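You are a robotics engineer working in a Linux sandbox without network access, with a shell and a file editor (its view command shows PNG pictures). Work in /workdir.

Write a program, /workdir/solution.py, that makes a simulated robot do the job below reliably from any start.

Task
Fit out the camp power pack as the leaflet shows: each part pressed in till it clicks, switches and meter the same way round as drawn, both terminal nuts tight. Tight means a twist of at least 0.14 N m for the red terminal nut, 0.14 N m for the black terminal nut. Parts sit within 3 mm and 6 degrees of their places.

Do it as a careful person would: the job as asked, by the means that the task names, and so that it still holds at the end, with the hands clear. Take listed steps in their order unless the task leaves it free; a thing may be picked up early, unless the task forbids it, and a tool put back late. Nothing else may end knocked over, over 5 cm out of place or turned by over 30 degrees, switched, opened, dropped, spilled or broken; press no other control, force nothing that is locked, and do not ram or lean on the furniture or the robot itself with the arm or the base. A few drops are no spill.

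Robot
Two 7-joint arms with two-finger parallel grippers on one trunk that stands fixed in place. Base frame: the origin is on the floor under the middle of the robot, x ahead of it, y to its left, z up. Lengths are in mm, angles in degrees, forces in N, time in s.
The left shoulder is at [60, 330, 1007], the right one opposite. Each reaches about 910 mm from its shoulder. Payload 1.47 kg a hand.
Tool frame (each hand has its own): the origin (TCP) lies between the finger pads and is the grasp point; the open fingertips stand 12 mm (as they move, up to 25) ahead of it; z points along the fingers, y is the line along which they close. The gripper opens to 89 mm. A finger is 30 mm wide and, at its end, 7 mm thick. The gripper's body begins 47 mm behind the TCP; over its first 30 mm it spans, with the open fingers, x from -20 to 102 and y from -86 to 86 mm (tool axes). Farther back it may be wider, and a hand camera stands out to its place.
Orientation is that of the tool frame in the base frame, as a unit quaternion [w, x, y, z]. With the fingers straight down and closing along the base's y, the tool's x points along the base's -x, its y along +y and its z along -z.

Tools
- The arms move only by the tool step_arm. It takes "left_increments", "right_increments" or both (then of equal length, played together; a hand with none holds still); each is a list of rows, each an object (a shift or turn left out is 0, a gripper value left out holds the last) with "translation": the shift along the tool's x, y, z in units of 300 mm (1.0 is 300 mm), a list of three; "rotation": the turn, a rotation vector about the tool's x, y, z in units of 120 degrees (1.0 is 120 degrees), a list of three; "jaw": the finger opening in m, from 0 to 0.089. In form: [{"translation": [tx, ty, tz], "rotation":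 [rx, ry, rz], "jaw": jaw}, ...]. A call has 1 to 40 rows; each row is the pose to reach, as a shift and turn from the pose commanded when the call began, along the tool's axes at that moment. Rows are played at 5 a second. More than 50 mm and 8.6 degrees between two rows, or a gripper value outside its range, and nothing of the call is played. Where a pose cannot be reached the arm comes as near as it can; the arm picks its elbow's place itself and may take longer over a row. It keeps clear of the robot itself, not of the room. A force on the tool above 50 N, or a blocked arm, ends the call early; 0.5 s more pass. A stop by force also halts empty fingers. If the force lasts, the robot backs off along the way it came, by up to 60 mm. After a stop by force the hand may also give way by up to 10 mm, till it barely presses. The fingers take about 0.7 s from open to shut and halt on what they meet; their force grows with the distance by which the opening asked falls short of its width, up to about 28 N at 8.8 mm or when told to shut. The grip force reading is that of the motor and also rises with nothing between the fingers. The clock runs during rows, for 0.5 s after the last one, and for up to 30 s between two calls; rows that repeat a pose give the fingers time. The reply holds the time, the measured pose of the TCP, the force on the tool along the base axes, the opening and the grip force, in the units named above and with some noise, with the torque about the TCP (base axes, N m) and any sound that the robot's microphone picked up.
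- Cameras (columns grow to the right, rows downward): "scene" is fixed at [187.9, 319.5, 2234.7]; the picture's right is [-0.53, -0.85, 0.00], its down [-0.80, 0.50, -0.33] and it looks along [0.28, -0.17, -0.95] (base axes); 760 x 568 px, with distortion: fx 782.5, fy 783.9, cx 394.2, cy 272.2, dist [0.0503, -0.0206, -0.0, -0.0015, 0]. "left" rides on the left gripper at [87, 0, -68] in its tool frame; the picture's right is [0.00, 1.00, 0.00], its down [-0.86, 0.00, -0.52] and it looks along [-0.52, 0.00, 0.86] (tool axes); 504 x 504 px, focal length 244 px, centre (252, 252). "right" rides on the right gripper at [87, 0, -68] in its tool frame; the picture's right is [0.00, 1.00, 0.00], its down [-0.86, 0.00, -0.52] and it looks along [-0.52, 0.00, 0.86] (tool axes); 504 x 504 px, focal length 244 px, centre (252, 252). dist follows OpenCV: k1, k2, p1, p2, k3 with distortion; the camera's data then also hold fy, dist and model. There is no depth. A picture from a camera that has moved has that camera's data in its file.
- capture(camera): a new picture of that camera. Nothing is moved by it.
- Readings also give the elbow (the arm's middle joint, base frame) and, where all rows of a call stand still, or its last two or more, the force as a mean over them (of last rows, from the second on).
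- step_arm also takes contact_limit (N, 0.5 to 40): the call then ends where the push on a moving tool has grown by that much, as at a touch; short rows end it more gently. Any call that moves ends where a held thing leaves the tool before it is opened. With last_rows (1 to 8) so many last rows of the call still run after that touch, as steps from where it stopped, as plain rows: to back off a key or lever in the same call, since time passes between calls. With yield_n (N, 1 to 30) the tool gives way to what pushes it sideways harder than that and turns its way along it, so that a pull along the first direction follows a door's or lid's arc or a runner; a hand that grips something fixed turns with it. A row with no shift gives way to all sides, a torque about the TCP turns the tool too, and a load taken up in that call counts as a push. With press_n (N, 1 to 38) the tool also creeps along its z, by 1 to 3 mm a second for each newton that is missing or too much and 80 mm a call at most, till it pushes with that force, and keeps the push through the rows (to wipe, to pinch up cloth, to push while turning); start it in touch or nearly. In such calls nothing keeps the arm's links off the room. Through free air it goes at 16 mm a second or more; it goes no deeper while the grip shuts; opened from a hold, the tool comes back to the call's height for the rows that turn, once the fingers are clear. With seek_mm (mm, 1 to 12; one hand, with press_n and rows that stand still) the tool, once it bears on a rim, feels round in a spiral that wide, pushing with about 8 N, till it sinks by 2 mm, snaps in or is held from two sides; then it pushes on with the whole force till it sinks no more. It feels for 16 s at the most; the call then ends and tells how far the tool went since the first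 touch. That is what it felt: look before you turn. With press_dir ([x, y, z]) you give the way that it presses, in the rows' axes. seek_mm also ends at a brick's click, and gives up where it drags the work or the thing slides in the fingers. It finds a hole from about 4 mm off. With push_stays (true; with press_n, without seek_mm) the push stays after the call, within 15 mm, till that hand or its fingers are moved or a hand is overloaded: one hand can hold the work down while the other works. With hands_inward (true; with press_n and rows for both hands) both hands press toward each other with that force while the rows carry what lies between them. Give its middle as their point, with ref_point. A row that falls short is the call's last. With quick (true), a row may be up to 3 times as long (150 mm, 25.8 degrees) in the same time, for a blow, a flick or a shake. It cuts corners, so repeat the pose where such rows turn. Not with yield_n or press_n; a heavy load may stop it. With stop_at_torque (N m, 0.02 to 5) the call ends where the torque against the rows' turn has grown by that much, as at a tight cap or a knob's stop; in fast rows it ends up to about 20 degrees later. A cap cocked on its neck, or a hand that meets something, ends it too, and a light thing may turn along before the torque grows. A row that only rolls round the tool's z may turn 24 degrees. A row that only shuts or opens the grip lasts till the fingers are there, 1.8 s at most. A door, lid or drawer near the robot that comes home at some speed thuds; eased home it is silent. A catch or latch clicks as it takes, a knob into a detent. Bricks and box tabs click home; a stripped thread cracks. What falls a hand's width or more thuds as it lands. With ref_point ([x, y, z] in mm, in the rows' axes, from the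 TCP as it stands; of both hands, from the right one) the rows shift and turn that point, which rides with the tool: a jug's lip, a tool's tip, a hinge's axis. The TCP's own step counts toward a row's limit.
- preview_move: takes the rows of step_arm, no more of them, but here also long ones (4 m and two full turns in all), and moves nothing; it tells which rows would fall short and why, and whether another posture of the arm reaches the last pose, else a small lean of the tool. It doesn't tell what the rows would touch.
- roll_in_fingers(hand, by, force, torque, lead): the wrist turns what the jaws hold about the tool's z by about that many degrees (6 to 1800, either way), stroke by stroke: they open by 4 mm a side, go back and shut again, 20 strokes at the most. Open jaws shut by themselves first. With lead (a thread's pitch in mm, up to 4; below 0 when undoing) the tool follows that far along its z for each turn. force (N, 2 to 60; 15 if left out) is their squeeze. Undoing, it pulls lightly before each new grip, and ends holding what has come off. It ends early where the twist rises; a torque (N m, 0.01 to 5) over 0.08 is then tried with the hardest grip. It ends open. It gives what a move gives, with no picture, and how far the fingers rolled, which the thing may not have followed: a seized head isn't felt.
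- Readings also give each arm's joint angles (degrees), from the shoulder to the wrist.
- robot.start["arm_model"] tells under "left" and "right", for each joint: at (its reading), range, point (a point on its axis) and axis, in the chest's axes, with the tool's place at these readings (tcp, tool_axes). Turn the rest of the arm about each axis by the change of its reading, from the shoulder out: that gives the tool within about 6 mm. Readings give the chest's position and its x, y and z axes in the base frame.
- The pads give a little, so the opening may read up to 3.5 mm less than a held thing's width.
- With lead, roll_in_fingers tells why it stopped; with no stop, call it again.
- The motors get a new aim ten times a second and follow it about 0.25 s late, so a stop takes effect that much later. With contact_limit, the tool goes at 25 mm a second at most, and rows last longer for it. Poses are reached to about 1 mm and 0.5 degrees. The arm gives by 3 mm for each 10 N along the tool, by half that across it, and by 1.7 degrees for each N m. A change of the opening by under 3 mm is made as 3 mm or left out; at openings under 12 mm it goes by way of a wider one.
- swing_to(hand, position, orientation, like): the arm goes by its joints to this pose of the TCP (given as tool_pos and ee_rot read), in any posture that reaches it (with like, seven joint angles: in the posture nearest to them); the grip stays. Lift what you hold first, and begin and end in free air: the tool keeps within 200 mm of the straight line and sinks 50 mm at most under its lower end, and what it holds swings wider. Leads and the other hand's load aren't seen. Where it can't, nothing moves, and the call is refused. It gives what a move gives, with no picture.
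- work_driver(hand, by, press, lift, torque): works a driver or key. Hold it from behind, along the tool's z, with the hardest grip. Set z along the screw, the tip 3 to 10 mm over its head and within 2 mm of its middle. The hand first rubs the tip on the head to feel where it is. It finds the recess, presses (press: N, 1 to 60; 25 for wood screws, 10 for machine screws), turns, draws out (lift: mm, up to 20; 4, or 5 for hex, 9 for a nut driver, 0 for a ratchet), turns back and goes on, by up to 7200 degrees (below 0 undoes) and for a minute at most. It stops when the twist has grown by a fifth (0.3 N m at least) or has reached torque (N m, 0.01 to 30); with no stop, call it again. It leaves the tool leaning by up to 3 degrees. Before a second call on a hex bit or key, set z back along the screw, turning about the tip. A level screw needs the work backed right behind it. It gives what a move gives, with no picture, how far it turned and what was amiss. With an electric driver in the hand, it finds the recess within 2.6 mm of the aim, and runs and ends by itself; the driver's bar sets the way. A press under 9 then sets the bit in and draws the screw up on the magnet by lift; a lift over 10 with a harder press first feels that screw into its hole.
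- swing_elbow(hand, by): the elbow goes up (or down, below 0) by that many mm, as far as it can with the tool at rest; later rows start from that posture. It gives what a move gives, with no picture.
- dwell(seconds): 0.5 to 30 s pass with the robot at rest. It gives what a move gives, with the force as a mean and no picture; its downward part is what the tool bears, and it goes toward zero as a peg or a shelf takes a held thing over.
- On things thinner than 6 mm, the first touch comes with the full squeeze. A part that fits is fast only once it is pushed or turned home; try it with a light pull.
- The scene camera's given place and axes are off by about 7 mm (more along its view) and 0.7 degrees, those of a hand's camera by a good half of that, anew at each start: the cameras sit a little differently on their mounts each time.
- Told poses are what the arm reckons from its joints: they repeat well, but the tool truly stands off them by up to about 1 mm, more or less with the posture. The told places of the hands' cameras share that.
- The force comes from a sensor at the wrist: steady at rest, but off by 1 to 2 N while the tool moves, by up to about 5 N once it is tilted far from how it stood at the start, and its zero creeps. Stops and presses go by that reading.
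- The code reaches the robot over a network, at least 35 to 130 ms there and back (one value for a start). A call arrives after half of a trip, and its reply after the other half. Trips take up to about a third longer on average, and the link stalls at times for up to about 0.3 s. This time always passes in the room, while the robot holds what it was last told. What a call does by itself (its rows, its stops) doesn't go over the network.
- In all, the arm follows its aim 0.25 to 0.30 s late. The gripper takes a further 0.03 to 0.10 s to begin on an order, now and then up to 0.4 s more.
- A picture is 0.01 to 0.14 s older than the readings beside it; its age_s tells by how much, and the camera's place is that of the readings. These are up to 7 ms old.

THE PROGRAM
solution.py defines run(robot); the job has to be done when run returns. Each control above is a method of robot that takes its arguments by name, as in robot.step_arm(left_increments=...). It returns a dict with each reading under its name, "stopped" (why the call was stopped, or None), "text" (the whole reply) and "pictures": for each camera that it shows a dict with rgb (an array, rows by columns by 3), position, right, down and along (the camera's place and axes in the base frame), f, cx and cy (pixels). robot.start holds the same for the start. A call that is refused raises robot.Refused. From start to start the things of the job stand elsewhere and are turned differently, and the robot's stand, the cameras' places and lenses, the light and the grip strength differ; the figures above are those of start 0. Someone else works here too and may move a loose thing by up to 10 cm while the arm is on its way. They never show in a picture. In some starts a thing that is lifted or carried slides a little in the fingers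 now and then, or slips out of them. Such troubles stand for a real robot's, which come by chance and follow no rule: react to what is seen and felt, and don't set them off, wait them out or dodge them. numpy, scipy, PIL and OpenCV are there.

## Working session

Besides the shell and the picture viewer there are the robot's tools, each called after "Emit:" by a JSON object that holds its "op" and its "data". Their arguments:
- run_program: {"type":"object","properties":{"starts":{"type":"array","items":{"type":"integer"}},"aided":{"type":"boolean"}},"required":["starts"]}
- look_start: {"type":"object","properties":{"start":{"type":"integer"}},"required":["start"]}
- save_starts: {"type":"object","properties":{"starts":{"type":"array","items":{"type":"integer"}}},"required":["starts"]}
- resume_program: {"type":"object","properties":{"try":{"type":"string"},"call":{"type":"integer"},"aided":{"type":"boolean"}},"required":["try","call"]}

Start 0 reads:
time_s: 0.0
left_tool_pos: [425.2, 182.6, 1015.6]
left_ee_rot: [0.0, -0.001, 1.0, 0.001]
left_ft_force: [0.0, 0.0, -0.1]
left_wrist_torque: [-0.01, 0.01, 0.0]
left_opening: 88.8
left_gripper_force: 0.1
left_joint angles: [38.6, -16.7, -14.7, 125.5, -4.5, 70.8, -153.9]
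left_elbow: [39.8, 363.1, 1302.0]
right_tool_pos: [365.0, -143.0, 1111.6]
right_ee_rot: [0.001, 0.001, 1.0, 0.0]
right_ft_force: [0.1, -0.1, 0.2]
right_wrist_torque: [0.02, 0.01, 0.0]
right_opening: 88.8
right_gripper_force: 0.2
right_joint angles: [57.3, -24.5, -19.6, 115.3, -8.0, 87.8, -140.2]
right_elbow: [34.1, -404.1, 1294.1]
chest position: [-0.1, 0.3, 1007.2]
chest axes: [[1.0, 0.0, 0.0], [0.0, 1.0, 0.0], [0.0, 0.0, 1.0]]
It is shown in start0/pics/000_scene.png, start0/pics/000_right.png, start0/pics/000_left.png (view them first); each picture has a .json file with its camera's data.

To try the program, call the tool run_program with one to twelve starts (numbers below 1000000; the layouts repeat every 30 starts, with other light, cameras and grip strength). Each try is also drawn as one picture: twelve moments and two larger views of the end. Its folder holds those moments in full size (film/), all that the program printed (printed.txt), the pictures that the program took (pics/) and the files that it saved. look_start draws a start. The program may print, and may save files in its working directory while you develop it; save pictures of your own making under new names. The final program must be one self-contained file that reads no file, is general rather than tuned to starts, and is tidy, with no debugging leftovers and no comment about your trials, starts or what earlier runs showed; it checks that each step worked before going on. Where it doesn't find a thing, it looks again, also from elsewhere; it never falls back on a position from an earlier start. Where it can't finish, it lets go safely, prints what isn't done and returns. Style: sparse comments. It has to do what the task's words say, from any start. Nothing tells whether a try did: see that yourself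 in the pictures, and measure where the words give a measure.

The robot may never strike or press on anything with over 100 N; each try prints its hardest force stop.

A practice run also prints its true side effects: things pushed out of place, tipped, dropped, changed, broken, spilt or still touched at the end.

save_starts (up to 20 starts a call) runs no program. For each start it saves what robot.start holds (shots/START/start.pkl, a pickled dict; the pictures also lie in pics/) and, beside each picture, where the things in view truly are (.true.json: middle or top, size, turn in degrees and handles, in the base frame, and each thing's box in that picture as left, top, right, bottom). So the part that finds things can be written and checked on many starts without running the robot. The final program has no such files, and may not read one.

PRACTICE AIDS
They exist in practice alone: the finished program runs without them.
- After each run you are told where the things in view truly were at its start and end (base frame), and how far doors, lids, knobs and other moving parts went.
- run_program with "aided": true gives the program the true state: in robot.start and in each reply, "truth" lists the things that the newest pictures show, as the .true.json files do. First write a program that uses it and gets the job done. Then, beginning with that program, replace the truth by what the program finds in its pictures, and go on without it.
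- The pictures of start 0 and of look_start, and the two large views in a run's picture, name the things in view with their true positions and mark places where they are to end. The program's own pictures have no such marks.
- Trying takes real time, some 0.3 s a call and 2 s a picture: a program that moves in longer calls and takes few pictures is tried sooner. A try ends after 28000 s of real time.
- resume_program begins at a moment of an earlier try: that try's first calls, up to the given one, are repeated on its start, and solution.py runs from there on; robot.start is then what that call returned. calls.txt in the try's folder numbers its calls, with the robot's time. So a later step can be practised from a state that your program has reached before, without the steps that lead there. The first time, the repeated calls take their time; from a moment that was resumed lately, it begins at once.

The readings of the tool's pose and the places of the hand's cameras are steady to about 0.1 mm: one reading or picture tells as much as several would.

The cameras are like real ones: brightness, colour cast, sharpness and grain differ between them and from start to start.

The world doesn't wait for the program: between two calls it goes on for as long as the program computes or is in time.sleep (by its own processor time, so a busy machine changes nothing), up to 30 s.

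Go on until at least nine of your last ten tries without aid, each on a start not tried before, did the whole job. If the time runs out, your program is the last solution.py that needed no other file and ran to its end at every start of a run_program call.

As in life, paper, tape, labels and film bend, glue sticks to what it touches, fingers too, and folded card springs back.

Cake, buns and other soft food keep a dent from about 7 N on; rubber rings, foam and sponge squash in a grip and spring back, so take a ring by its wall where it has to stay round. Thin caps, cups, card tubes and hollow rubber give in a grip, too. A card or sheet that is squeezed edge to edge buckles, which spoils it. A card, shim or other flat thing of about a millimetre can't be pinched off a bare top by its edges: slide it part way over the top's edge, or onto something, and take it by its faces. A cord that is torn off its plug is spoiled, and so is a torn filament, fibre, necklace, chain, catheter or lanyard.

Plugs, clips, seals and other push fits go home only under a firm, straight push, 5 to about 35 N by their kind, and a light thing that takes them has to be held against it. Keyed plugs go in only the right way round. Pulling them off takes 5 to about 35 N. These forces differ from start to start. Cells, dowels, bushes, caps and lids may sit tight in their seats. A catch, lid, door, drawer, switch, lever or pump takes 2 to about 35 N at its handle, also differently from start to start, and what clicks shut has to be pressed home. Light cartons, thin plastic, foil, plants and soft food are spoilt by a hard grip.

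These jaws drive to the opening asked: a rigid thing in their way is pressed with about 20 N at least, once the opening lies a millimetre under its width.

```bash
cd /workdir; ls -laR . | head -50; cat start0/pics/*.json; nproc; free -g; python3 -c "import cv2, scipy, numpy, sys; print(sys.version, cv2.__version__, scipy.__version__, numpy.__version__)"
```

```text
.:
total 16
drwxr-xr-x  4 agent agent 4096 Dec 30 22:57 .
drwxr-xr-x 22 root  root  4096 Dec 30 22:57 ..
drwxr-xr-x  2 agent agent 4096 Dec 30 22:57 pics
drwxr-xr-x  3 agent agent 4096 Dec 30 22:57 start0

./pics:
total 8
drwxr-xr-x 2 agent agent 4096 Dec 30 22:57 .
drwxr-xr-x 4 agent agent 4096 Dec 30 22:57 ..

./start0:
total 12
drwxr-xr-x 3 agent agent 4096 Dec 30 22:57 .
drwxr-xr-x 4 agent agent 4096 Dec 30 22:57 ..
drwxr-xr-x 2 agent agent 4096 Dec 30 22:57 pics

./start0/pics:
total 1436
drwxr-xr-x 2 agent agent   4096 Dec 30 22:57 .
drwxr-xr-x 3 agent agent   4096 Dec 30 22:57 ..
-rw-r--r-- 1 agent agent    193 Jan  1  1970 000_left.json
-rw-r--r-- 1 agent agent 414921 Jan  1  1970 000_left.png
-rw-r--r-- 1 agent agent    190 Jan  1  1970 000_right.json
-rw-r--r-- 1 agent agent 393813 Jan  1  1970 000_right.png
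-rw-r--r-- 1 agent agent    274 Jan  1  1970 000_scene.json
-rw-r--r-- 1 agent agent 634481 Jan  1  1970 000_scene.png
{"position": [337.8, 182.1, 1084.6], "right": [-0.0022, 1.0, 0.0013], "down": [0.8567, 0.0013, 0.5159], "along": [0.5159, 0.0021, -0.8567], "f": 244.3, "cx": 252.0, "cy": 252.0, "age_s": 0.021}{"position": [278.5, -143.8, 1178.8], "right": [0.0015, 1.0, 0.001], "down": [0.8559, -0.0017, 0.5171], "along": [0.5171, 0.0, -0.8559], "f": 244.3, "cx": 252.0, "cy": 252.0, "age_s": 0.043}{"position": [187.9, 319.5, 2234.7], "right": [-0.5266, -0.8501, 0.0], "down": [-0.8035, 0.4978, -0.3264], "along": [0.2775, -0.1719, -0.9452], "f": 782.5, "cx": 394.2, "cy": 272.2, "fy": 783.9, "dist": [0.0503, -0.0206, -0.0, -0.0015, 0], "model": "radial", "age_s": 0.032}2
               total        used        free      shared  buff/cache   available
Mem:               3           0           3           0           0           3
Swap:              0           0           0
3.13.15 (main, Aug  5 2026, 12:25:43) [GCC 15.3.0] 4.12.0 1.16.1 2.3.5
```

View /workdir/start0/pics/000_scene.png

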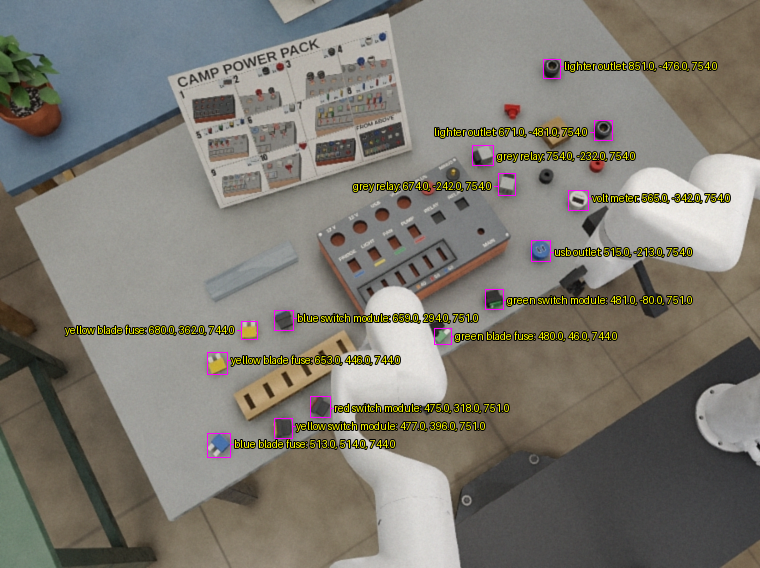

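View /workdir/start0/pics/000_right.png

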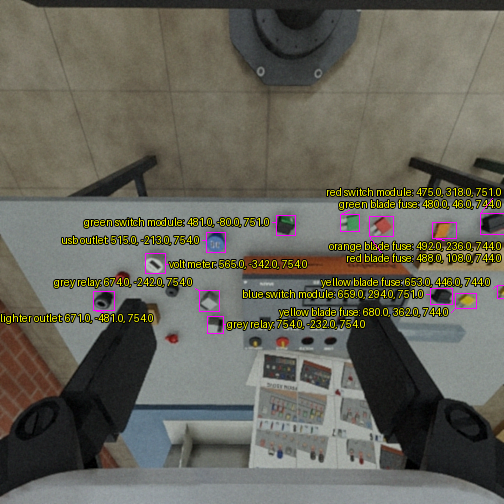

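View /workdir/start0/pics/000_left.png

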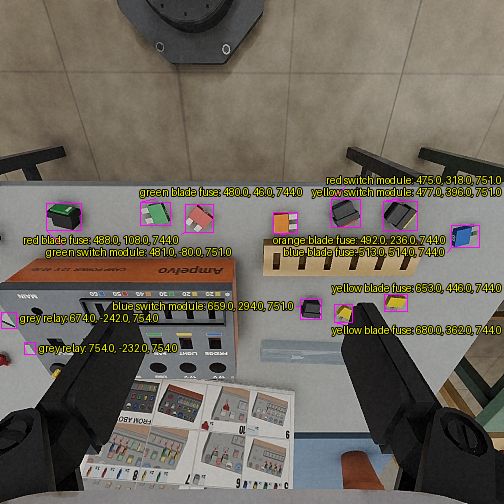

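Emit:
{"op": "save_starts", "data": {"starts": [0,1,2,3,4,5,6,7,8,9,10,11,12,13,14,15,16,17,18,19]}}

```text
shots/0: start.pkl, pics/000_scene.true.json, pics/000_right.true.json, pics/000_left.true.json
shots/1: start.pkl, pics/000_scene.true.json, pics/000_right.true.json, pics/000_left.true.json
shots/2: start.pkl, pics/000_scene.true.json, pics/000_right.true.json, pics/000_left.true.json
shots/3: start.pkl, pics/000_scene.true.json, pics/000_right.true.json, pics/000_left.true.json
shots/4: start.pkl, pics/000_scene.true.json, pics/000_right.true.json, pics/000_left.true.json
shots/5: start.pkl, pics/000_scene.true.json, pics/000_right.true.json, pics/000_left.true.json
shots/6: start.pkl, pics/000_scene.true.json, pics/000_right.true.json, pics/000_left.true.json
shots/7: start.pkl, pics/000_scene.true.json, pics/000_right.true.json, pics/000_left.true.json
shots/8: start.pkl, pics/000_scene.true.json, pics/000_right.true.json, pics/000_left.true.json
shots/9: start.pkl, pics/000_scene.true.json, pics/000_right.true.json, pics/000_left.true.json
shots/10: start.pkl, pics/000_scene.true.json, pics/000_right.true.json, pics/000_left.true.json
shots/11: start.pkl, pics/000_scene.true.json, pics/000_right.true.json, pics/000_left.true.json
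shots/12: start.pkl, pics/000_scene.true.json, pics/000_right.true.json, pics/000_left.true.json
shots/13: start.pkl, pics/000_scene.true.json, pics/000_right.true.json, pics/000_left.true.json
shots/14: start.pkl, pics/000_scene.true.json, pics/000_right.true.json, pics/000_left.true.json
shots/15: start.pkl, pics/000_scene.true.json, pics/000_right.true.json, pics/000_left.true.json
shots/16: start.pkl, pics/000_scene.true.json, pics/000_right.true.json, pics/000_left.true.json
shots/17: start.pkl, pics/000_scene.true.json, pics/000_right.true.json, pics/000_left.true.json
shots/18: start.pkl, pics/000_scene.true.json, pics/000_right.true.json, pics/000_left.true.json
shots/19: start.pkl, pics/000_scene.true.json, pics/000_right.true.json, pics/000_left.true.json
```

Emit:
{"op": "save_starts", "data": {"starts": [20,21,22,23,24,25,26,27,28,29]}}

```text
shots/20: start.pkl, pics/000_scene.true.json, pics/000_right.true.json, pics/000_left.true.json
shots/21: start.pkl, pics/000_scene.true.json, pics/000_right.true.json, pics/000_left.true.json
shots/22: start.pkl, pics/000_scene.true.json, pics/000_right.true.json, pics/000_left.true.json
shots/23: start.pkl, pics/000_scene.true.json, pics/000_right.true.json, pics/000_left.true.json
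shots/24: start.pkl, pics/000_scene.true.json, pics/000_right.true.json, pics/000_left.true.json
shots/25: start.pkl, pics/000_scene.true.json, pics/000_right.true.json, pics/000_left.true.json
shots/26: start.pkl, pics/000_scene.true.json, pics/000_right.true.json, pics/000_left.true.json
shots/27: start.pkl, pics/000_scene.true.json, pics/000_right.true.json, pics/000_left.true.json
shots/28: start.pkl, pics/000_scene.true.json, pics/000_right.true.json, pics/000_left.true.json
shots/29: start.pkl, pics/000_scene.true.json, pics/000_right.true.json, pics/000_left.true.json
```

```bash
cd /workdir; ls -R shots/0; python3 -c "
import json
d=json.load(open('shots/0/pics/000_scene.true.json'))
print(type(d))
for t in (d if isinstance(d,list) else d.items()): print(t)
"; python3 -c "
import pickle
d=pickle.load(open('shots/0/start.pkl','rb'))
for k,v in d.items():
    if k=='pictures':
        for c,p in v.items(): print(c,{a:(b if a!='rgb' else b.shape) for a,b in p.items()})
    else: print(k,v)
"
```

```text
shots/0:
pics
start.pkl

shots/0/pics:
000_left.json
000_left.png
000_left.true.json
000_right.json
000_right.png
000_right.true.json
000_scene.json
000_scene.png
000_scene.true.json
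<class 'dict'>
('time_s', 0.0)
('things', [{'name': 'yellow blade fuse', 'centre': [653.0, 446.0, 744.0], 'size': [9.0, 29.0, 34.0], 'yaw': -6.0, 'tilt': 90, 'foot_top_z': [740.0, 749.0], 'box': [207, 352, 227, 374]}, {'name': 'yellow blade fuse', 'centre': [680.0, 362.0, 744.0], 'size': [9.0, 29.0, 34.0], 'yaw': -27.0, 'tilt': 90, 'foot_top_z': [740.0, 749.0], 'box': [241, 321, 257, 339]}, {'name': 'green blade fuse', 'centre': [480.0, 46.0, 744.0], 'size': [9.0, 29.0, 34.0], 'yaw': -78.0, 'tilt': 90, 'foot_top_z': [740.0, 749.0], 'box': [434, 328, 451, 344]}, {'name': 'orange blade fuse', 'centre': [492.0, 236.0, 744.0], 'size': [9.0, 29.0, 34.0], 'yaw': 95.0, 'tilt': 90, 'foot_top_z': [740.0, 749.0]}, {'name': 'red blade fuse', 'centre': [488.0, 108.0, 744.0], 'size': [9.0, 29.0, 34.0], 'yaw': -43.0, 'tilt': 90, 'foot_top_z': [740.0, 749.0]}, {'name': 'blue blade fuse', 'centre': [513.0, 514.0, 744.0], 'size': [9.0, 29.0, 34.0], 'yaw': 107.0, 'tilt': 90, 'foot_top_z': [740.0, 749.0], 'box': [207, 433, 230, 457]}, {'name': 'blue switch module', 'centre': [659.0, 294.0, 751.0], 'size': [24.0, 32.0, 30.0], 'yaw': 173.0, 'tilt': 79, 'foot_top_z': [737.0, 766.0], 'box': [274, 310, 293, 330]}, {'name': 'yellow switch module', 'centre': [477.0, 396.0, 751.0], 'size': [24.0, 32.0, 30.0], 'yaw': -113.0, 'tilt': 79, 'foot_top_z': [737.0, 766.0], 'box': [274, 418, 292, 438]}, {'name': 'green switch module', 'centre': [481.0, -80.0, 751.0], 'size': [24.0, 32.0, 30.0], 'yaw': -16.0, 'tilt': 79, 'foot_top_z': [737.0, 766.0], 'box': [485, 289, 503, 309]}, {'name': 'red switch module', 'centre': [475.0, 318.0, 751.0], 'size': [24.0, 32.0, 30.0], 'yaw': -152.0, 'tilt': 79, 'foot_top_z': [737.0, 766.0], 'box': [310, 396, 330, 417]}, {'name': 'lighter outlet', 'centre': [851.0, -476.0,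 754.0], 'size': [36.0, 36.0, 29.0], 'yaw': 3.0, 'tilt': 0, 'foot_top_z': [740.0, 769.0], 'box': [543, 59, 560, 78]}, {'name': 'lighter outlet', 'centre': [671.0, -481.0, 754.0], 'size': [36.0, 36.0, 29.0], 'yaw': -68.0, 'tilt': 0, 'foot_top_z': [740.0, 769.0], 'box': [594, 120, 612, 140]}, {'name': 'usb outlet', 'centre': [515.0, -213.0, 754.0], 'size': [36.0, 36.0, 29.0], 'yaw': -7.0, 'tilt': 0, 'foot_top_z': [740.0, 769.0], 'box': [531, 240, 550, 261]}, {'name': 'volt meter', 'centre': [565.0, -342.0, 754.0], 'size': [36.0, 36.0, 29.0], 'yaw': 39.0, 'tilt': 0, 'foot_top_z': [740.0, 769.0], 'box': [568, 190, 588, 210]}, {'name': 'grey relay', 'centre': [674.0, -242.0, 754.0], 'size': [28.0, 28.0, 37.0], 'yaw': -45.0, 'tilt': 90, 'foot_top_z': [740.0, 768.0], 'box': [498, 173, 515, 195]}, {'name': 'grey relay', 'centre': [754.0, -232.0, 754.0], 'size': [28.0, 28.0, 37.0], 'yaw': 78.0, 'tilt': 90, 'foot_top_z': [740.0, 768.0], 'box': [472, 145, 493, 165]}])
stopped None
text time_s: 0.0
left_tool_pos: [425.2, 182.6, 1015.6]
left_ee_rot: [0.0, -0.001, 1.0, 0.001]
left_ft_force: [0.0, 0.0, -0.1]
left_wrist_torque: [-0.01, 0.01, 0.0]
left_opening: 88.8
left_gripper_force: 0.1
left_joint angles: [38.6, -16.7, -14.7, 125.5, -4.5, 70.8, -153.9]
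left_elbow: [39.8, 363.1, 1302.0]
right_tool_pos: [365.0, -143.0, 1111.6]
right_ee_rot: [0.001, 0.001, 1.0, 0.0]
right_ft_force: [0.1, -0.1, 0.2]
right_wrist_torque: [0.02, 0.01, 0.0]
right_opening: 88.8
right_gripper_force: 0.2
right_joint angles: [57.3, -24.5, -19.6, 115.3, -8.0, 87.8, -140.2]
right_elbow: [34.1, -404.1, 1294.1]
chest position: [-0.1, 0.3, 1007.2]
chest axes: [[1.0, 0.0, 0.0], [0.0, 1.0, 0.0], [0.0, 0.0, 1.0]]
time_s 0.0
left_tool_pos [425.2, 182.6, 1015.6]
left_ee_rot [0.0, -0.001, 1.0, 0.001]
left_ft_force [0.0, 0.0, -0.1]
left_wrist_torque [-0.01, 0.01, 0.0]
left_opening 88.8
left_gripper_force 0.1
left_joint angles [38.6, -16.7, -14.7, 125.5, -4.5, 70.8, -153.9]
left_elbow [39.8, 363.1, 1302.0]
right_tool_pos [365.0, -143.0, 1111.6]
right_ee_rot [0.001, 0.001, 1.0, 0.0]
right_ft_force [0.1, -0.1, 0.2]
right_wrist_torque [0.02, 0.01, 0.0]
right_opening 88.8
right_gripper_force 0.2
right_joint angles [57.3, -24.5, -19.6, 115.3, -8.0, 87.8, -140.2]
right_elbow [34.1, -404.1, 1294.1]
chest position [-0.1, 0.3, 1007.2]
chest axes [[1.0, 0.0, 0.0], [0.0, 1.0, 0.0], [0.0, 0.0, 1.0]]
scene {'position': array([ 187.9,  319.5, 2234.7]), 'right': array([-0.5266, -0.8501,  0.    ]), 'down': array([-0.8035,  0.4978, -0.3264]), 'along': array([ 0.2775, -0.1719, -0.9452]), 'f': 782.5, 'cx': 394.2, 'cy': 272.2, 'fy': 783.9, 'dist': array([ 0.0503, -0.0206, -0.    , -0.0015,  0.    ]), 'model': 'radial', 'age_s': 0.032, 'rgb': (568, 760, 3)}
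right {'position': array([ 278.5, -143.8, 1178.8]), 'right': array([0.0015, 1.    , 0.001 ]), 'down': array([ 0.8559, -0.0017,  0.5171]), 'along': array([ 0.5171,  0.    , -0.8559]), 'f': 244.3, 'cx': 252.0, 'cy': 252.0, 'age_s': 0.043, 'rgb': (504, 504, 3)}
left {'position': array([ 337.8,  182.1, 1084.6]), 'right': array([-0.0022,  1.    ,  0.0013]), 'down': array([0.8567, 0.0013, 0.5159]), 'along': array([ 0.5159,  0.0021, -0.8567]), 'f': 244.3, 'cx': 252.0, 'cy': 252.0, 'age_s': 0.021, 'rgb': (504, 504, 3)}
arm_model {'left': {'at': [38.58, -16.72, -14.74, 125.48, -4.51, 70.79, -153.93], 'range': [[-175.0, 175.0], [-116.0, 118.0], [-175.0, 175.0], [-3.0, 181.0], [-175.0, 175.0], [-95.0, 178.0], [-175.0, 175.0]], 'point': [[60.0, 330.0, 0.0], [60.0, 330.0, 0.0], [-5.9, 382.6, 280.6], [40.5, 362.7, 295.2], [356.9, 215.7, 255.4], [356.9, 215.7, 255.4], [425.2, 182.6, 158.4]], 'axis': [[0.0, 0.0, -1.0], [0.6236, 0.7817, 0.0], [0.2248, -0.1794, -0.9577], [0.4126, 0.908, -0.0732], [-0.8494, 0.4125, 0.3293], [0.4372, 0.8994, 0.001], [-0.0001, -0.0011, 1.0]], 'slides': [False, False, False, False, False, False, False], 'tcp': [425.3, 182.7, 8.6], 'tool_axes': [[-1.0, -0.0026, -0.0001], [-0.0026, 1.0, 0.0011], [0.0001, 0.0011, -1.0]]}, 'right': {'at': [57.31, -24.47, -19.56, 115.3, -8.01, 87.83, -140.24], 'range': [[-175.0, 175.0], [-116.0, 118.0], [-175.0, 175.0], [-3.0, 181.0], [-175.0, 175.0], [-95.0, 178.0], [-175.0, 175.0]], 'point': [[60.0, -330.0, 0.0], [60.0, -330.0, 0.0], [-5.5, -432.1, 266.7], [33.6, -403.7, 287.2], [306.0, -191.7, 351.5], [306.0, -191.7, 351.5], [364.7, -143.1, 254.6]], 'axis': [[0.0, 0.0, 1.0], [-0.8416, 0.54, 0.0], [-0.2237, -0.3486, 0.9102], [-0.6285, 0.7654, 0.1387], [0.7691, 0.6381, -0.0361], [-0.6385, 0.7696, -0.0006], [0.0018, 0.0007, -1.0]],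 'slides': [False, False, False, False, False, False, False], 'tcp': [364.9, -143.0, 104.8], 'tool_axes': [[-1.0, 0.0013, -0.0018], [0.0013, 1.0, 0.0007], [0.0018, 0.0007, -1.0]]}}
```

```bash
cd /workdir; python3 -c "
import cv2
im=cv2.imread('shots/0/pics/000_scene.png')
cv2.imwrite('/tmp/a.png',cv2.resize(im[0:230,150:430],None,fx=5,fy=5,interpolation=cv2.INTER_CUBIC))
cv2.imwrite('/tmp/b.png',cv2.resize(im[40:470,190:640],None,fx=3,fy=3,interpolation=cv2.INTER_CUBIC))
import numpy as np
ims=[cv2.imread(f'shots/{i}/pics/000_scene.png') for i in range(1,7)]
cv2.imwrite('/tmp/c.png',np.vstack([np.hstack(ims[0:2]),np.hstack(ims[2:4]),np.hstack(ims[4:6])]))
"
```

```text
(no output)
```

View /tmp/a.png

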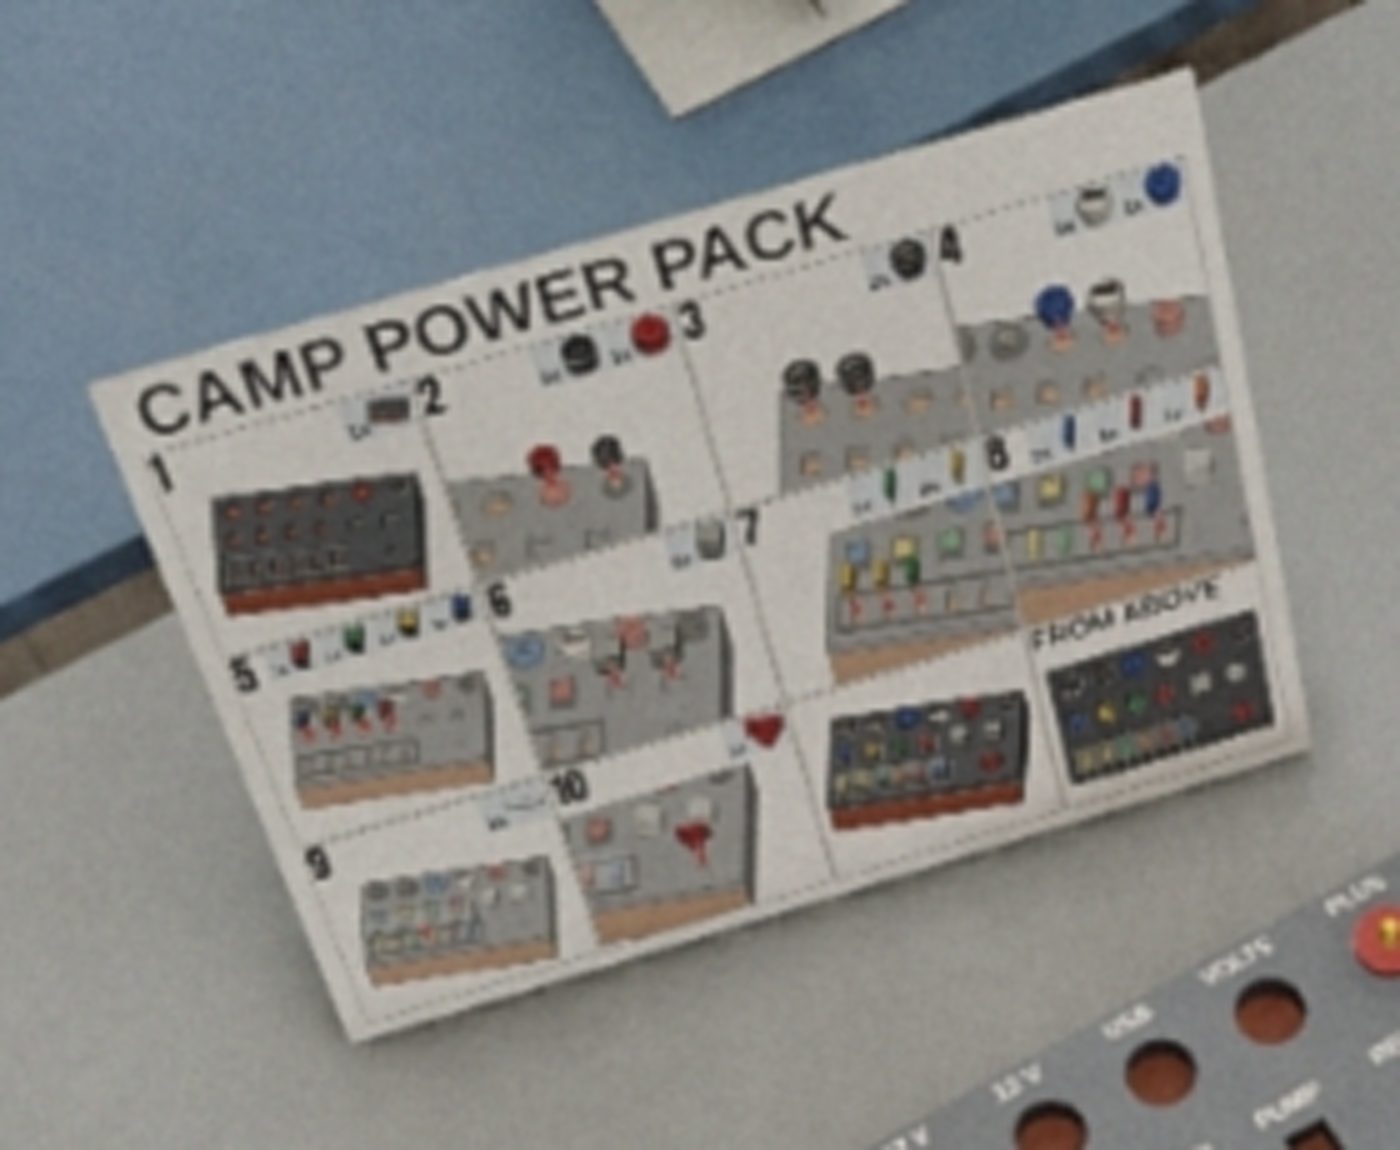

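View /tmp/b.png

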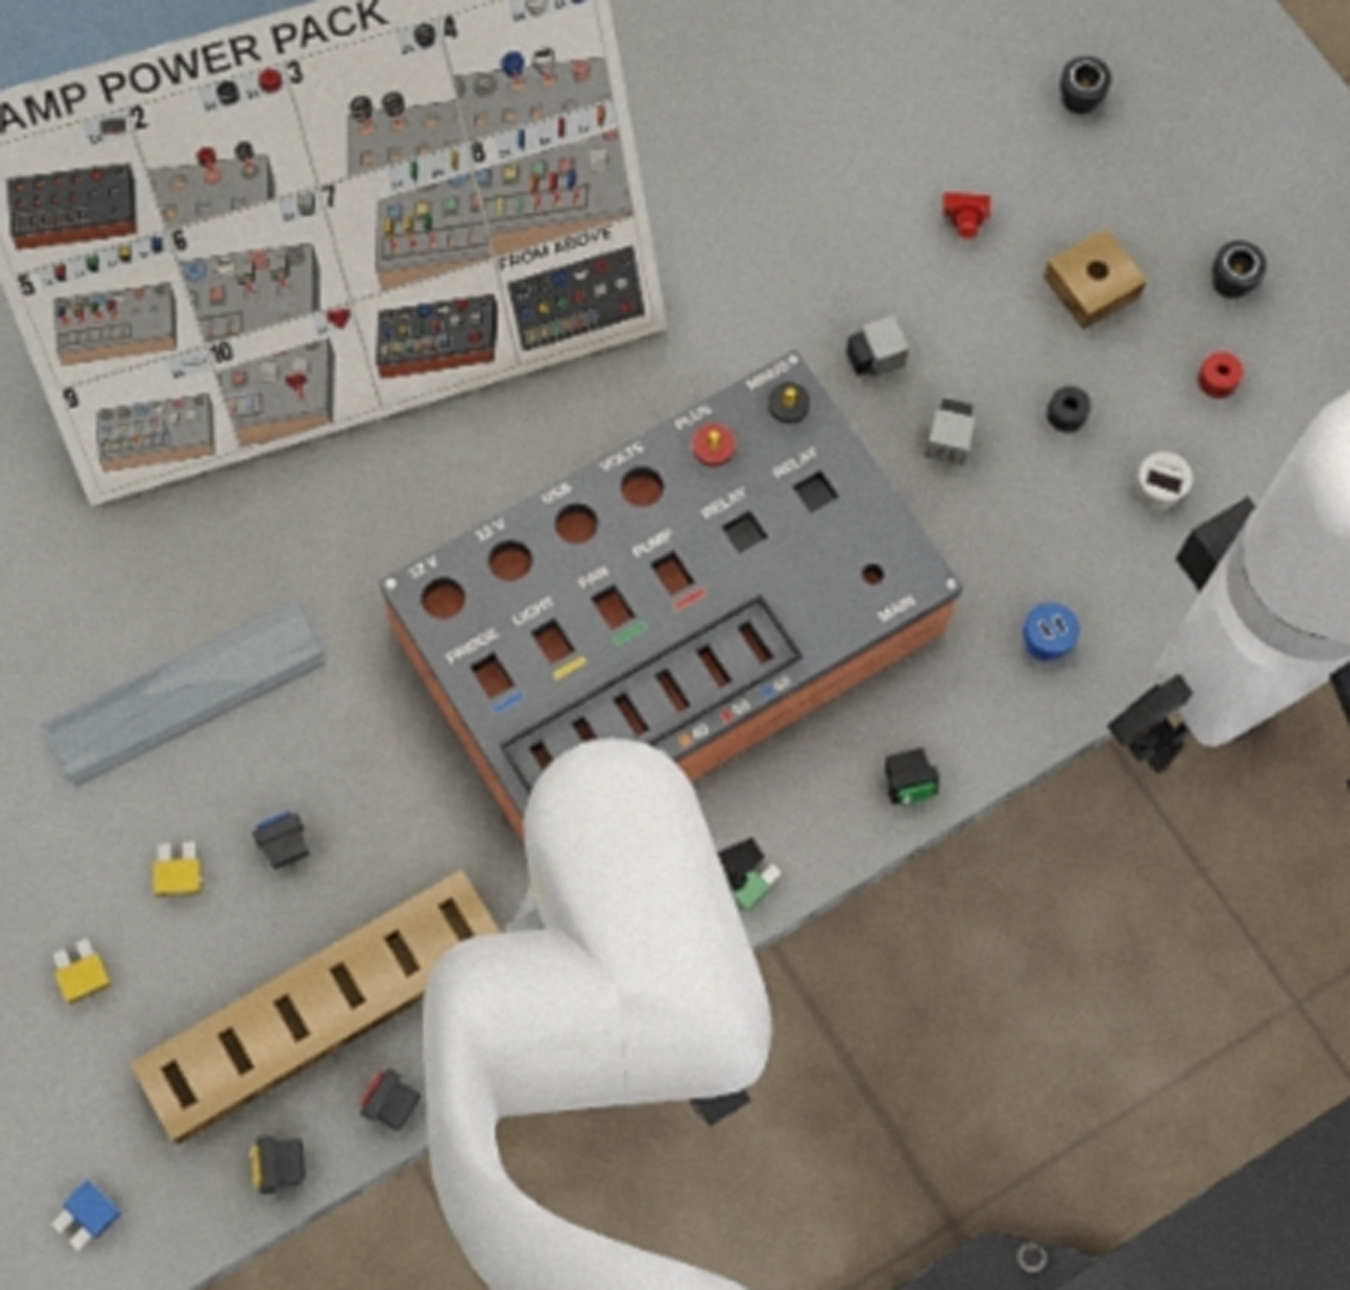

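View /tmp/c.png

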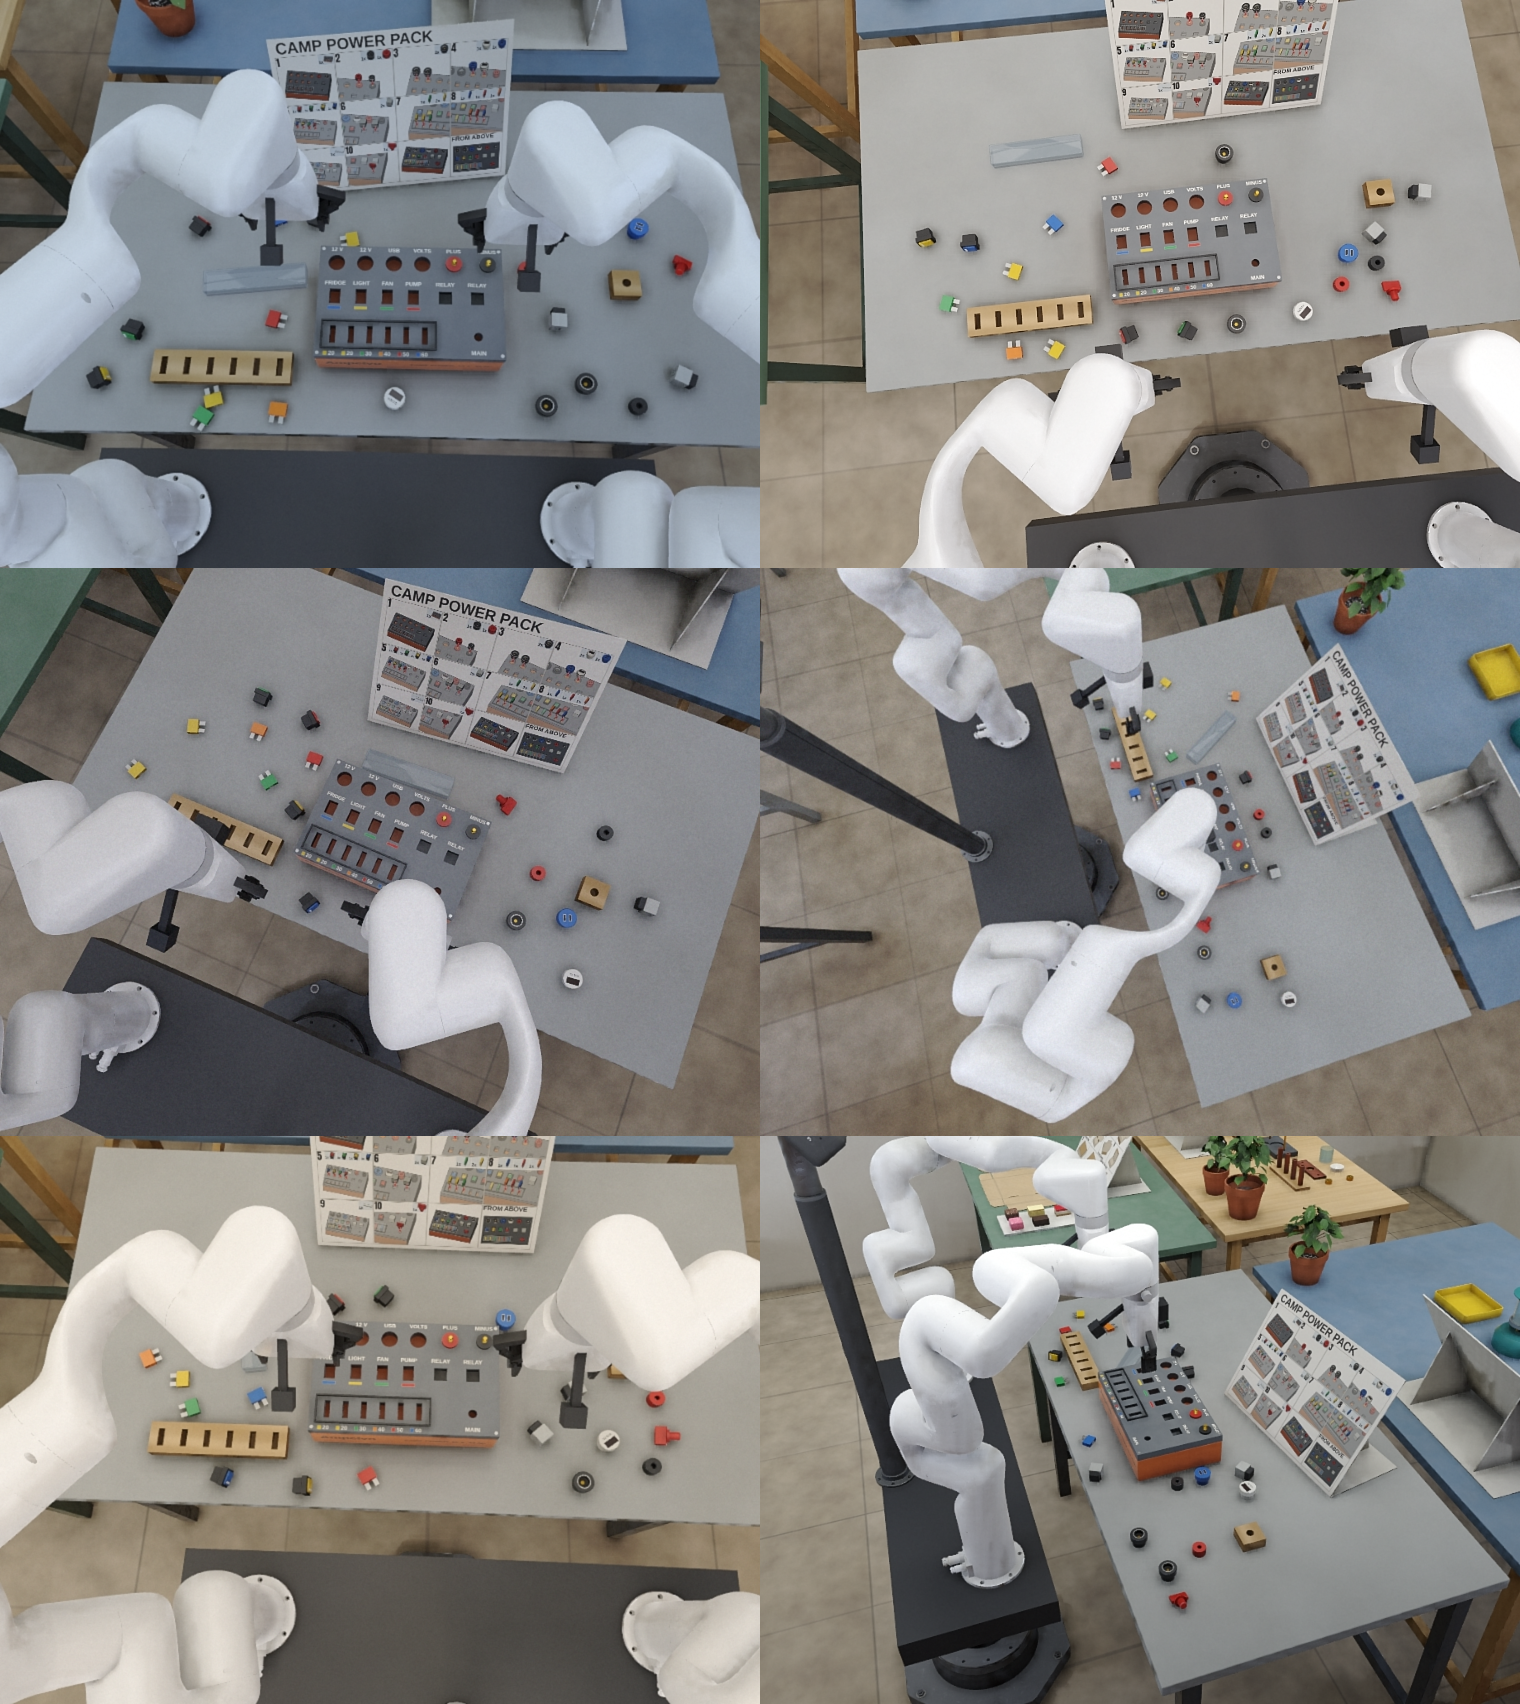

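```bash
cd /workdir; cat > /tmp/stat.py <<'E'
import json,collections,pickle,numpy as np
allt=collections.defaultdict(list)
for s in range(30):
    seen={}
    for c in ('scene','left','right'):
        d=json.load(open(f'shots/{s}/pics/000_{c}.true.json'))
        for k in d:
            if k not in('time_s','things'): print(s,k,d[k])
        for t in d['things']:
            seen[(t['name'],tuple(t['centre']))]=t
    for t in seen.values(): allt[t['name']].append((s,t))
    st=pickle.load(open(f'shots/{s}/start.pkl','rb'))
    print(s,len(seen),st['left_tool_pos'],st['right_tool_pos'],st['chest position'],st['pictures']['scene']['position'],st['pictures']['scene']['rgb'].shape,st['pictures']['left']['f'],st['pictures']['right']['f'])
for n,l in allt.items():
    c=np.array([t['centre'] for s,t in l])
    print(n,len(l),c.min(0),c.max(0),collections.Counter((t['tilt'],tuple(t['size']),tuple(t['foot_top_z'])) for s,t in l))
E
python3 /tmp/stat.py
```

```text
0 16 [425.2, 182.6, 1015.6] [365.0, -143.0, 1111.6] [-0.1, 0.3, 1007.2] [ 187.9  319.5 2234.7] (568, 760, 3) 244.3 244.3
1 16 [444.2, 129.3, 1051.1] [421.1, -192.1, 1040.0] [-0.2, -0.1, 1007.0] [  22.9  -29.8 1888.5] (568, 760, 3) 244.3 244.3
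2 16 [390.4, 248.0, 1063.5] [371.2, -123.4, 1076.8] [0.0, -0.1, 1007.0] [ 386.8  191.3 1934.9] (568, 760, 3) 244.3 244.3
3 16 [353.5, 168.4, 1119.1] [380.8, -91.4, 1088.7] [-0.0, 0.2, 1007.1] [ 326.7 -102.  1921.2] (568, 760, 3) 244.3 244.3
4 16 [380.7, 91.7, 1074.5] [396.1, -239.5, 1051.6] [0.2, 0.1, 1007.0] [ 283.4 -395.2 1904.4] (568, 760, 3) 244.3 244.3
5 16 [396.4, 238.7, 1072.2] [381.4, -88.4, 1097.1] [-0.0, 0.1, 1007.0] [  86.4   91.  1873.4] (568, 760, 3) 244.3 244.3
6 16 [430.1, 170.9, 1042.1] [444.6, -127.8, 1028.9] [-0.1, -0.1, 1006.9] [   44.9 -1402.6  1970.8] (568, 760, 3) 244.3 244.3
7 16 [379.5, 264.9, 1068.9] [372.6, -120.0, 1090.1] [0.2, 0.0, 1007.0] [ 161.9 -731.5 1460.7] (568, 760, 3) 244.3 244.3
8 16 [382.6, 84.0, 1077.2] [422.8, -350.4, 1082.0] [-0.0, 0.1, 1007.2] [  49.4  103.  1852.6] (568, 760, 3) 244.3 244.3
9 16 [429.8, 171.8, 1041.4] [361.4, -151.3, 1087.9] [0.0, -0.1, 1007.1] [ 400.9  260.8 1896.7] (568, 760, 3) 244.3 244.3
10 16 [380.6, 91.5, 1098.4] [440.6, -228.4, 1121.4] [0.0, 0.2, 1007.1] [ 226.1  194.3 1910. ] (568, 760, 3) 244.3 244.3
11 16 [440.3, 142.9, 1019.2] [414.6, -206.7, 1061.8] [-0.0, 0.0, 1007.0] [ -56.4  568.9 2037.3] (568, 760, 3) 244.3 244.3
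12 16 [405.2, 347.9, 1034.7] [384.5, -74.0, 1113.1] [-0.0, 0.1, 1006.9] [ 188.5 -352.  2175.3] (568, 760, 3) 244.3 244.3
13 16 [383.4, 258.4, 1088.9] [377.6, -104.7, 1115.6] [0.1, 0.1, 1007.0] [ 373.3  234.1 1892.6] (568, 760, 3) 244.3 244.3
14 16 [386.9, 62.5, 1096.3] [373.6, -273.5, 1091.1] [-0.0, 0.1, 1006.9] [ 115.6   24.2 1874.7] (568, 760, 3) 244.3 244.3
15 16 [416.0, 203.4, 1017.5] [441.0, -138.9, 1033.6] [0.1, -0.0, 1007.2] [ 417.2  335.7 1940.4] (568, 760, 3) 244.3 244.3
16 16 [381.5, 87.5, 1079.8] [404.2, -225.6, 1064.6] [-0.1, -0.2, 1007.0] [ 382.3   81.6 1939.8] (568, 760, 3) 244.3 244.3
17 16 [434.4, 158.3, 1034.5] [427.0, -244.7, 1031.8] [0.0, -0.1, 1007.1] [ 116.6  -11.  1947.7] (568, 760, 3) 244.3 244.3
18 16 [386.6, 254.8, 1053.2] [430.7, -170.4, 1051.5] [-0.2, 0.1, 1007.0] [-103.3 -323.4 1662.3] (568, 760, 3) 244.3 244.3
19 16 [358.9, 157.8, 1107.1] [379.8, -93.3, 1080.3] [0.1, 0.1, 1007.1] [ 176.2 -286.5 1867. ] (568, 760, 3) 244.3 244.3
20 16 [391.6, 246.3, 1118.0] [374.8, -113.5, 1101.3] [0.2, 0.1, 1006.9] [ 417.1 -158.4 1912. ] (568, 760, 3) 244.3 244.3
21 16 [364.0, 286.2, 1098.5] [497.4, -100.3, 1026.6] [-0.1, -0.1, 1007.0] [ 153.7  874.3 1645.5] (568, 760, 3) 244.3 244.3
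22 16 [402.2, 229.2, 1068.6] [373.7, -117.5, 1106.3] [0.1, 0.2, 1006.9] [ 391.9   43.2 1942.7] (568, 760, 3) 244.3 244.3
23 16 [416.3, 202.1, 1027.9] [348.9, -177.9, 1115.3] [-0.0, -0.0, 1006.8] [ 257.1  167.3 2263.5] (568, 760, 3) 244.3 244.3
24 16 [384.3, 257.2, 1061.5] [475.1, -121.9, 1022.1] [0.0, 0.0, 1006.8] [ 412.1  -62.5 1885.1] (568, 760, 3) 244.3 244.3
25 16 [479.8, 333.1, 1020.8] [506.1, -81.7, 1071.2] [0.1, 0.1, 1006.9] [ 197.5 -112.2 2270.7] (568, 760, 3) 244.3 244.3
26 16 [427.4, 355.9, 1055.6] [382.2, -85.4, 1118.3] [-0.1, -0.1, 1006.9] [ 331.3  407.1 2246.9] (568, 760, 3) 244.3 244.3
27 16 [390.0, 249.2, 1097.8] [377.3, -104.9, 1097.1] [-0.2, 0.1, 1006.9] [ 384.8 -157.5 1894.8] (568, 760, 3) 244.3 244.3
28 16 [395.4, 240.9, 1077.3] [435.3, -156.8, 1056.3] [0.1, -0.1, 1007.1] [  66.5 1097.6 1801. ] (568, 760, 3) 244.3 244.3
29 16 [370.5, 126.6, 1118.4] [418.5, -197.9, 1057.2] [-0.1, 0.1, 1006.9] [ 174.   426.2 2182.6] (568, 760, 3) 244.3 244.3
yellow blade fuse 60 [234. -49. 744.] [872. 578. 744.] Counter({(90, (9.0, 29.0, 34.0), (740.0, 749.0)): 60})
green blade fuse 30 [212. -54. 744.] [863. 638. 744.] Counter({(90, (9.0, 29.0, 34.0), (740.0, 749.0)): 30})
orange blade fuse 30 [224. 120. 744.] [803. 688. 744.] Counter({(90, (9.0, 29.0, 34.0), (740.0, 749.0)): 30})
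red blade fuse 30 [ 291. -118.  744.] [842. 497. 744.] Counter({(90, (9.0, 29.0, 34.0), (740.0, 749.0)): 30})
blue blade fuse 30 [284. -37. 744.] [814. 633. 744.] Counter({(90, (9.0, 29.0, 34.0), (740.0, 749.0)): 30})
blue switch module 30 [225. -37. 751.] [859. 537. 751.] Counter({(79, (24.0, 32.0, 30.0), (737.0, 766.0)): 30})
yellow switch module 30 [241.  74. 751.] [748. 641. 751.] Counter({(79, (24.0, 32.0, 30.0), (737.0, 766.0)): 30})
green switch module 30 [330. -80. 751.] [737. 584. 751.] Counter({(79, (24.0, 32.0, 30.0), (737.0, 766.0)): 30})
red switch module 30 [231. -29. 751.] [836. 626. 751.] Counter({(79, (24.0, 32.0, 30.0), (737.0, 766.0)): 30})
lighter outlet 60 [ 243. -610.  754.] [851. 248. 754.] Counter({(0, (36.0, 36.0, 29.0), (740.0, 769.0)): 60})
usb outlet 30 [ 230. -590.  754.] [764. -81. 754.] Counter({(0, (36.0, 36.0, 29.0), (740.0, 769.0)): 30})
volt meter 30 [ 230. -626.  754.] [766.  14. 754.] Counter({(0, (36.0, 36.0, 29.0), (740.0, 769.0)): 30})
grey relay 60 [ 241. -574.  754.] [856.  44. 754.] Counter({(90, (28.0, 28.0, 37.0), (740.0, 768.0)): 60})
```

Emit:
{"op": "look_start", "data": {"start": 2}}

```text
time_s: 0.0
left_tool_pos: [390.4, 248.0, 1063.5]
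left_ee_rot: [0.001, 0.0, 1.0, 0.0]
left_ft_force: [0.0, 0.0, 0.1]
left_wrist_torque: [0.0, 0.0, 0.0]
left_opening: 88.9
left_gripper_force: 0.1
left_joint angles: [81.7, -46.0, -45.5, 124.6, -31.0, 91.1, -134.3]
left_elbow: [70.0, 518.9, 1236.9]
right_tool_pos: [371.2, -123.4, 1076.8]
right_ee_rot: [0.0, 0.0, 1.0, 0.0]
right_ft_force: [0.2, 0.1, -0.1]
right_wrist_torque: [-0.01, 0.03, 0.0]
right_opening: 88.9
right_gripper_force: 0.0
right_joint angles: [57.6, -21.9, -19.5, 119.2, -7.2, 81.6, -139.6]
right_elbow: [41.2, -392.9, 1297.2]
chest position: [0.0, -0.1, 1007.0]
chest axes: [[1.0, 0.0, 0.0], [0.0, 1.0, 0.0], [0.0, 0.0, 1.0]]
pictures: runs/003_start2/pics/000_scene.png, runs/003_start2/pics/000_right.png, runs/003_start2/pics/000_left.png
```

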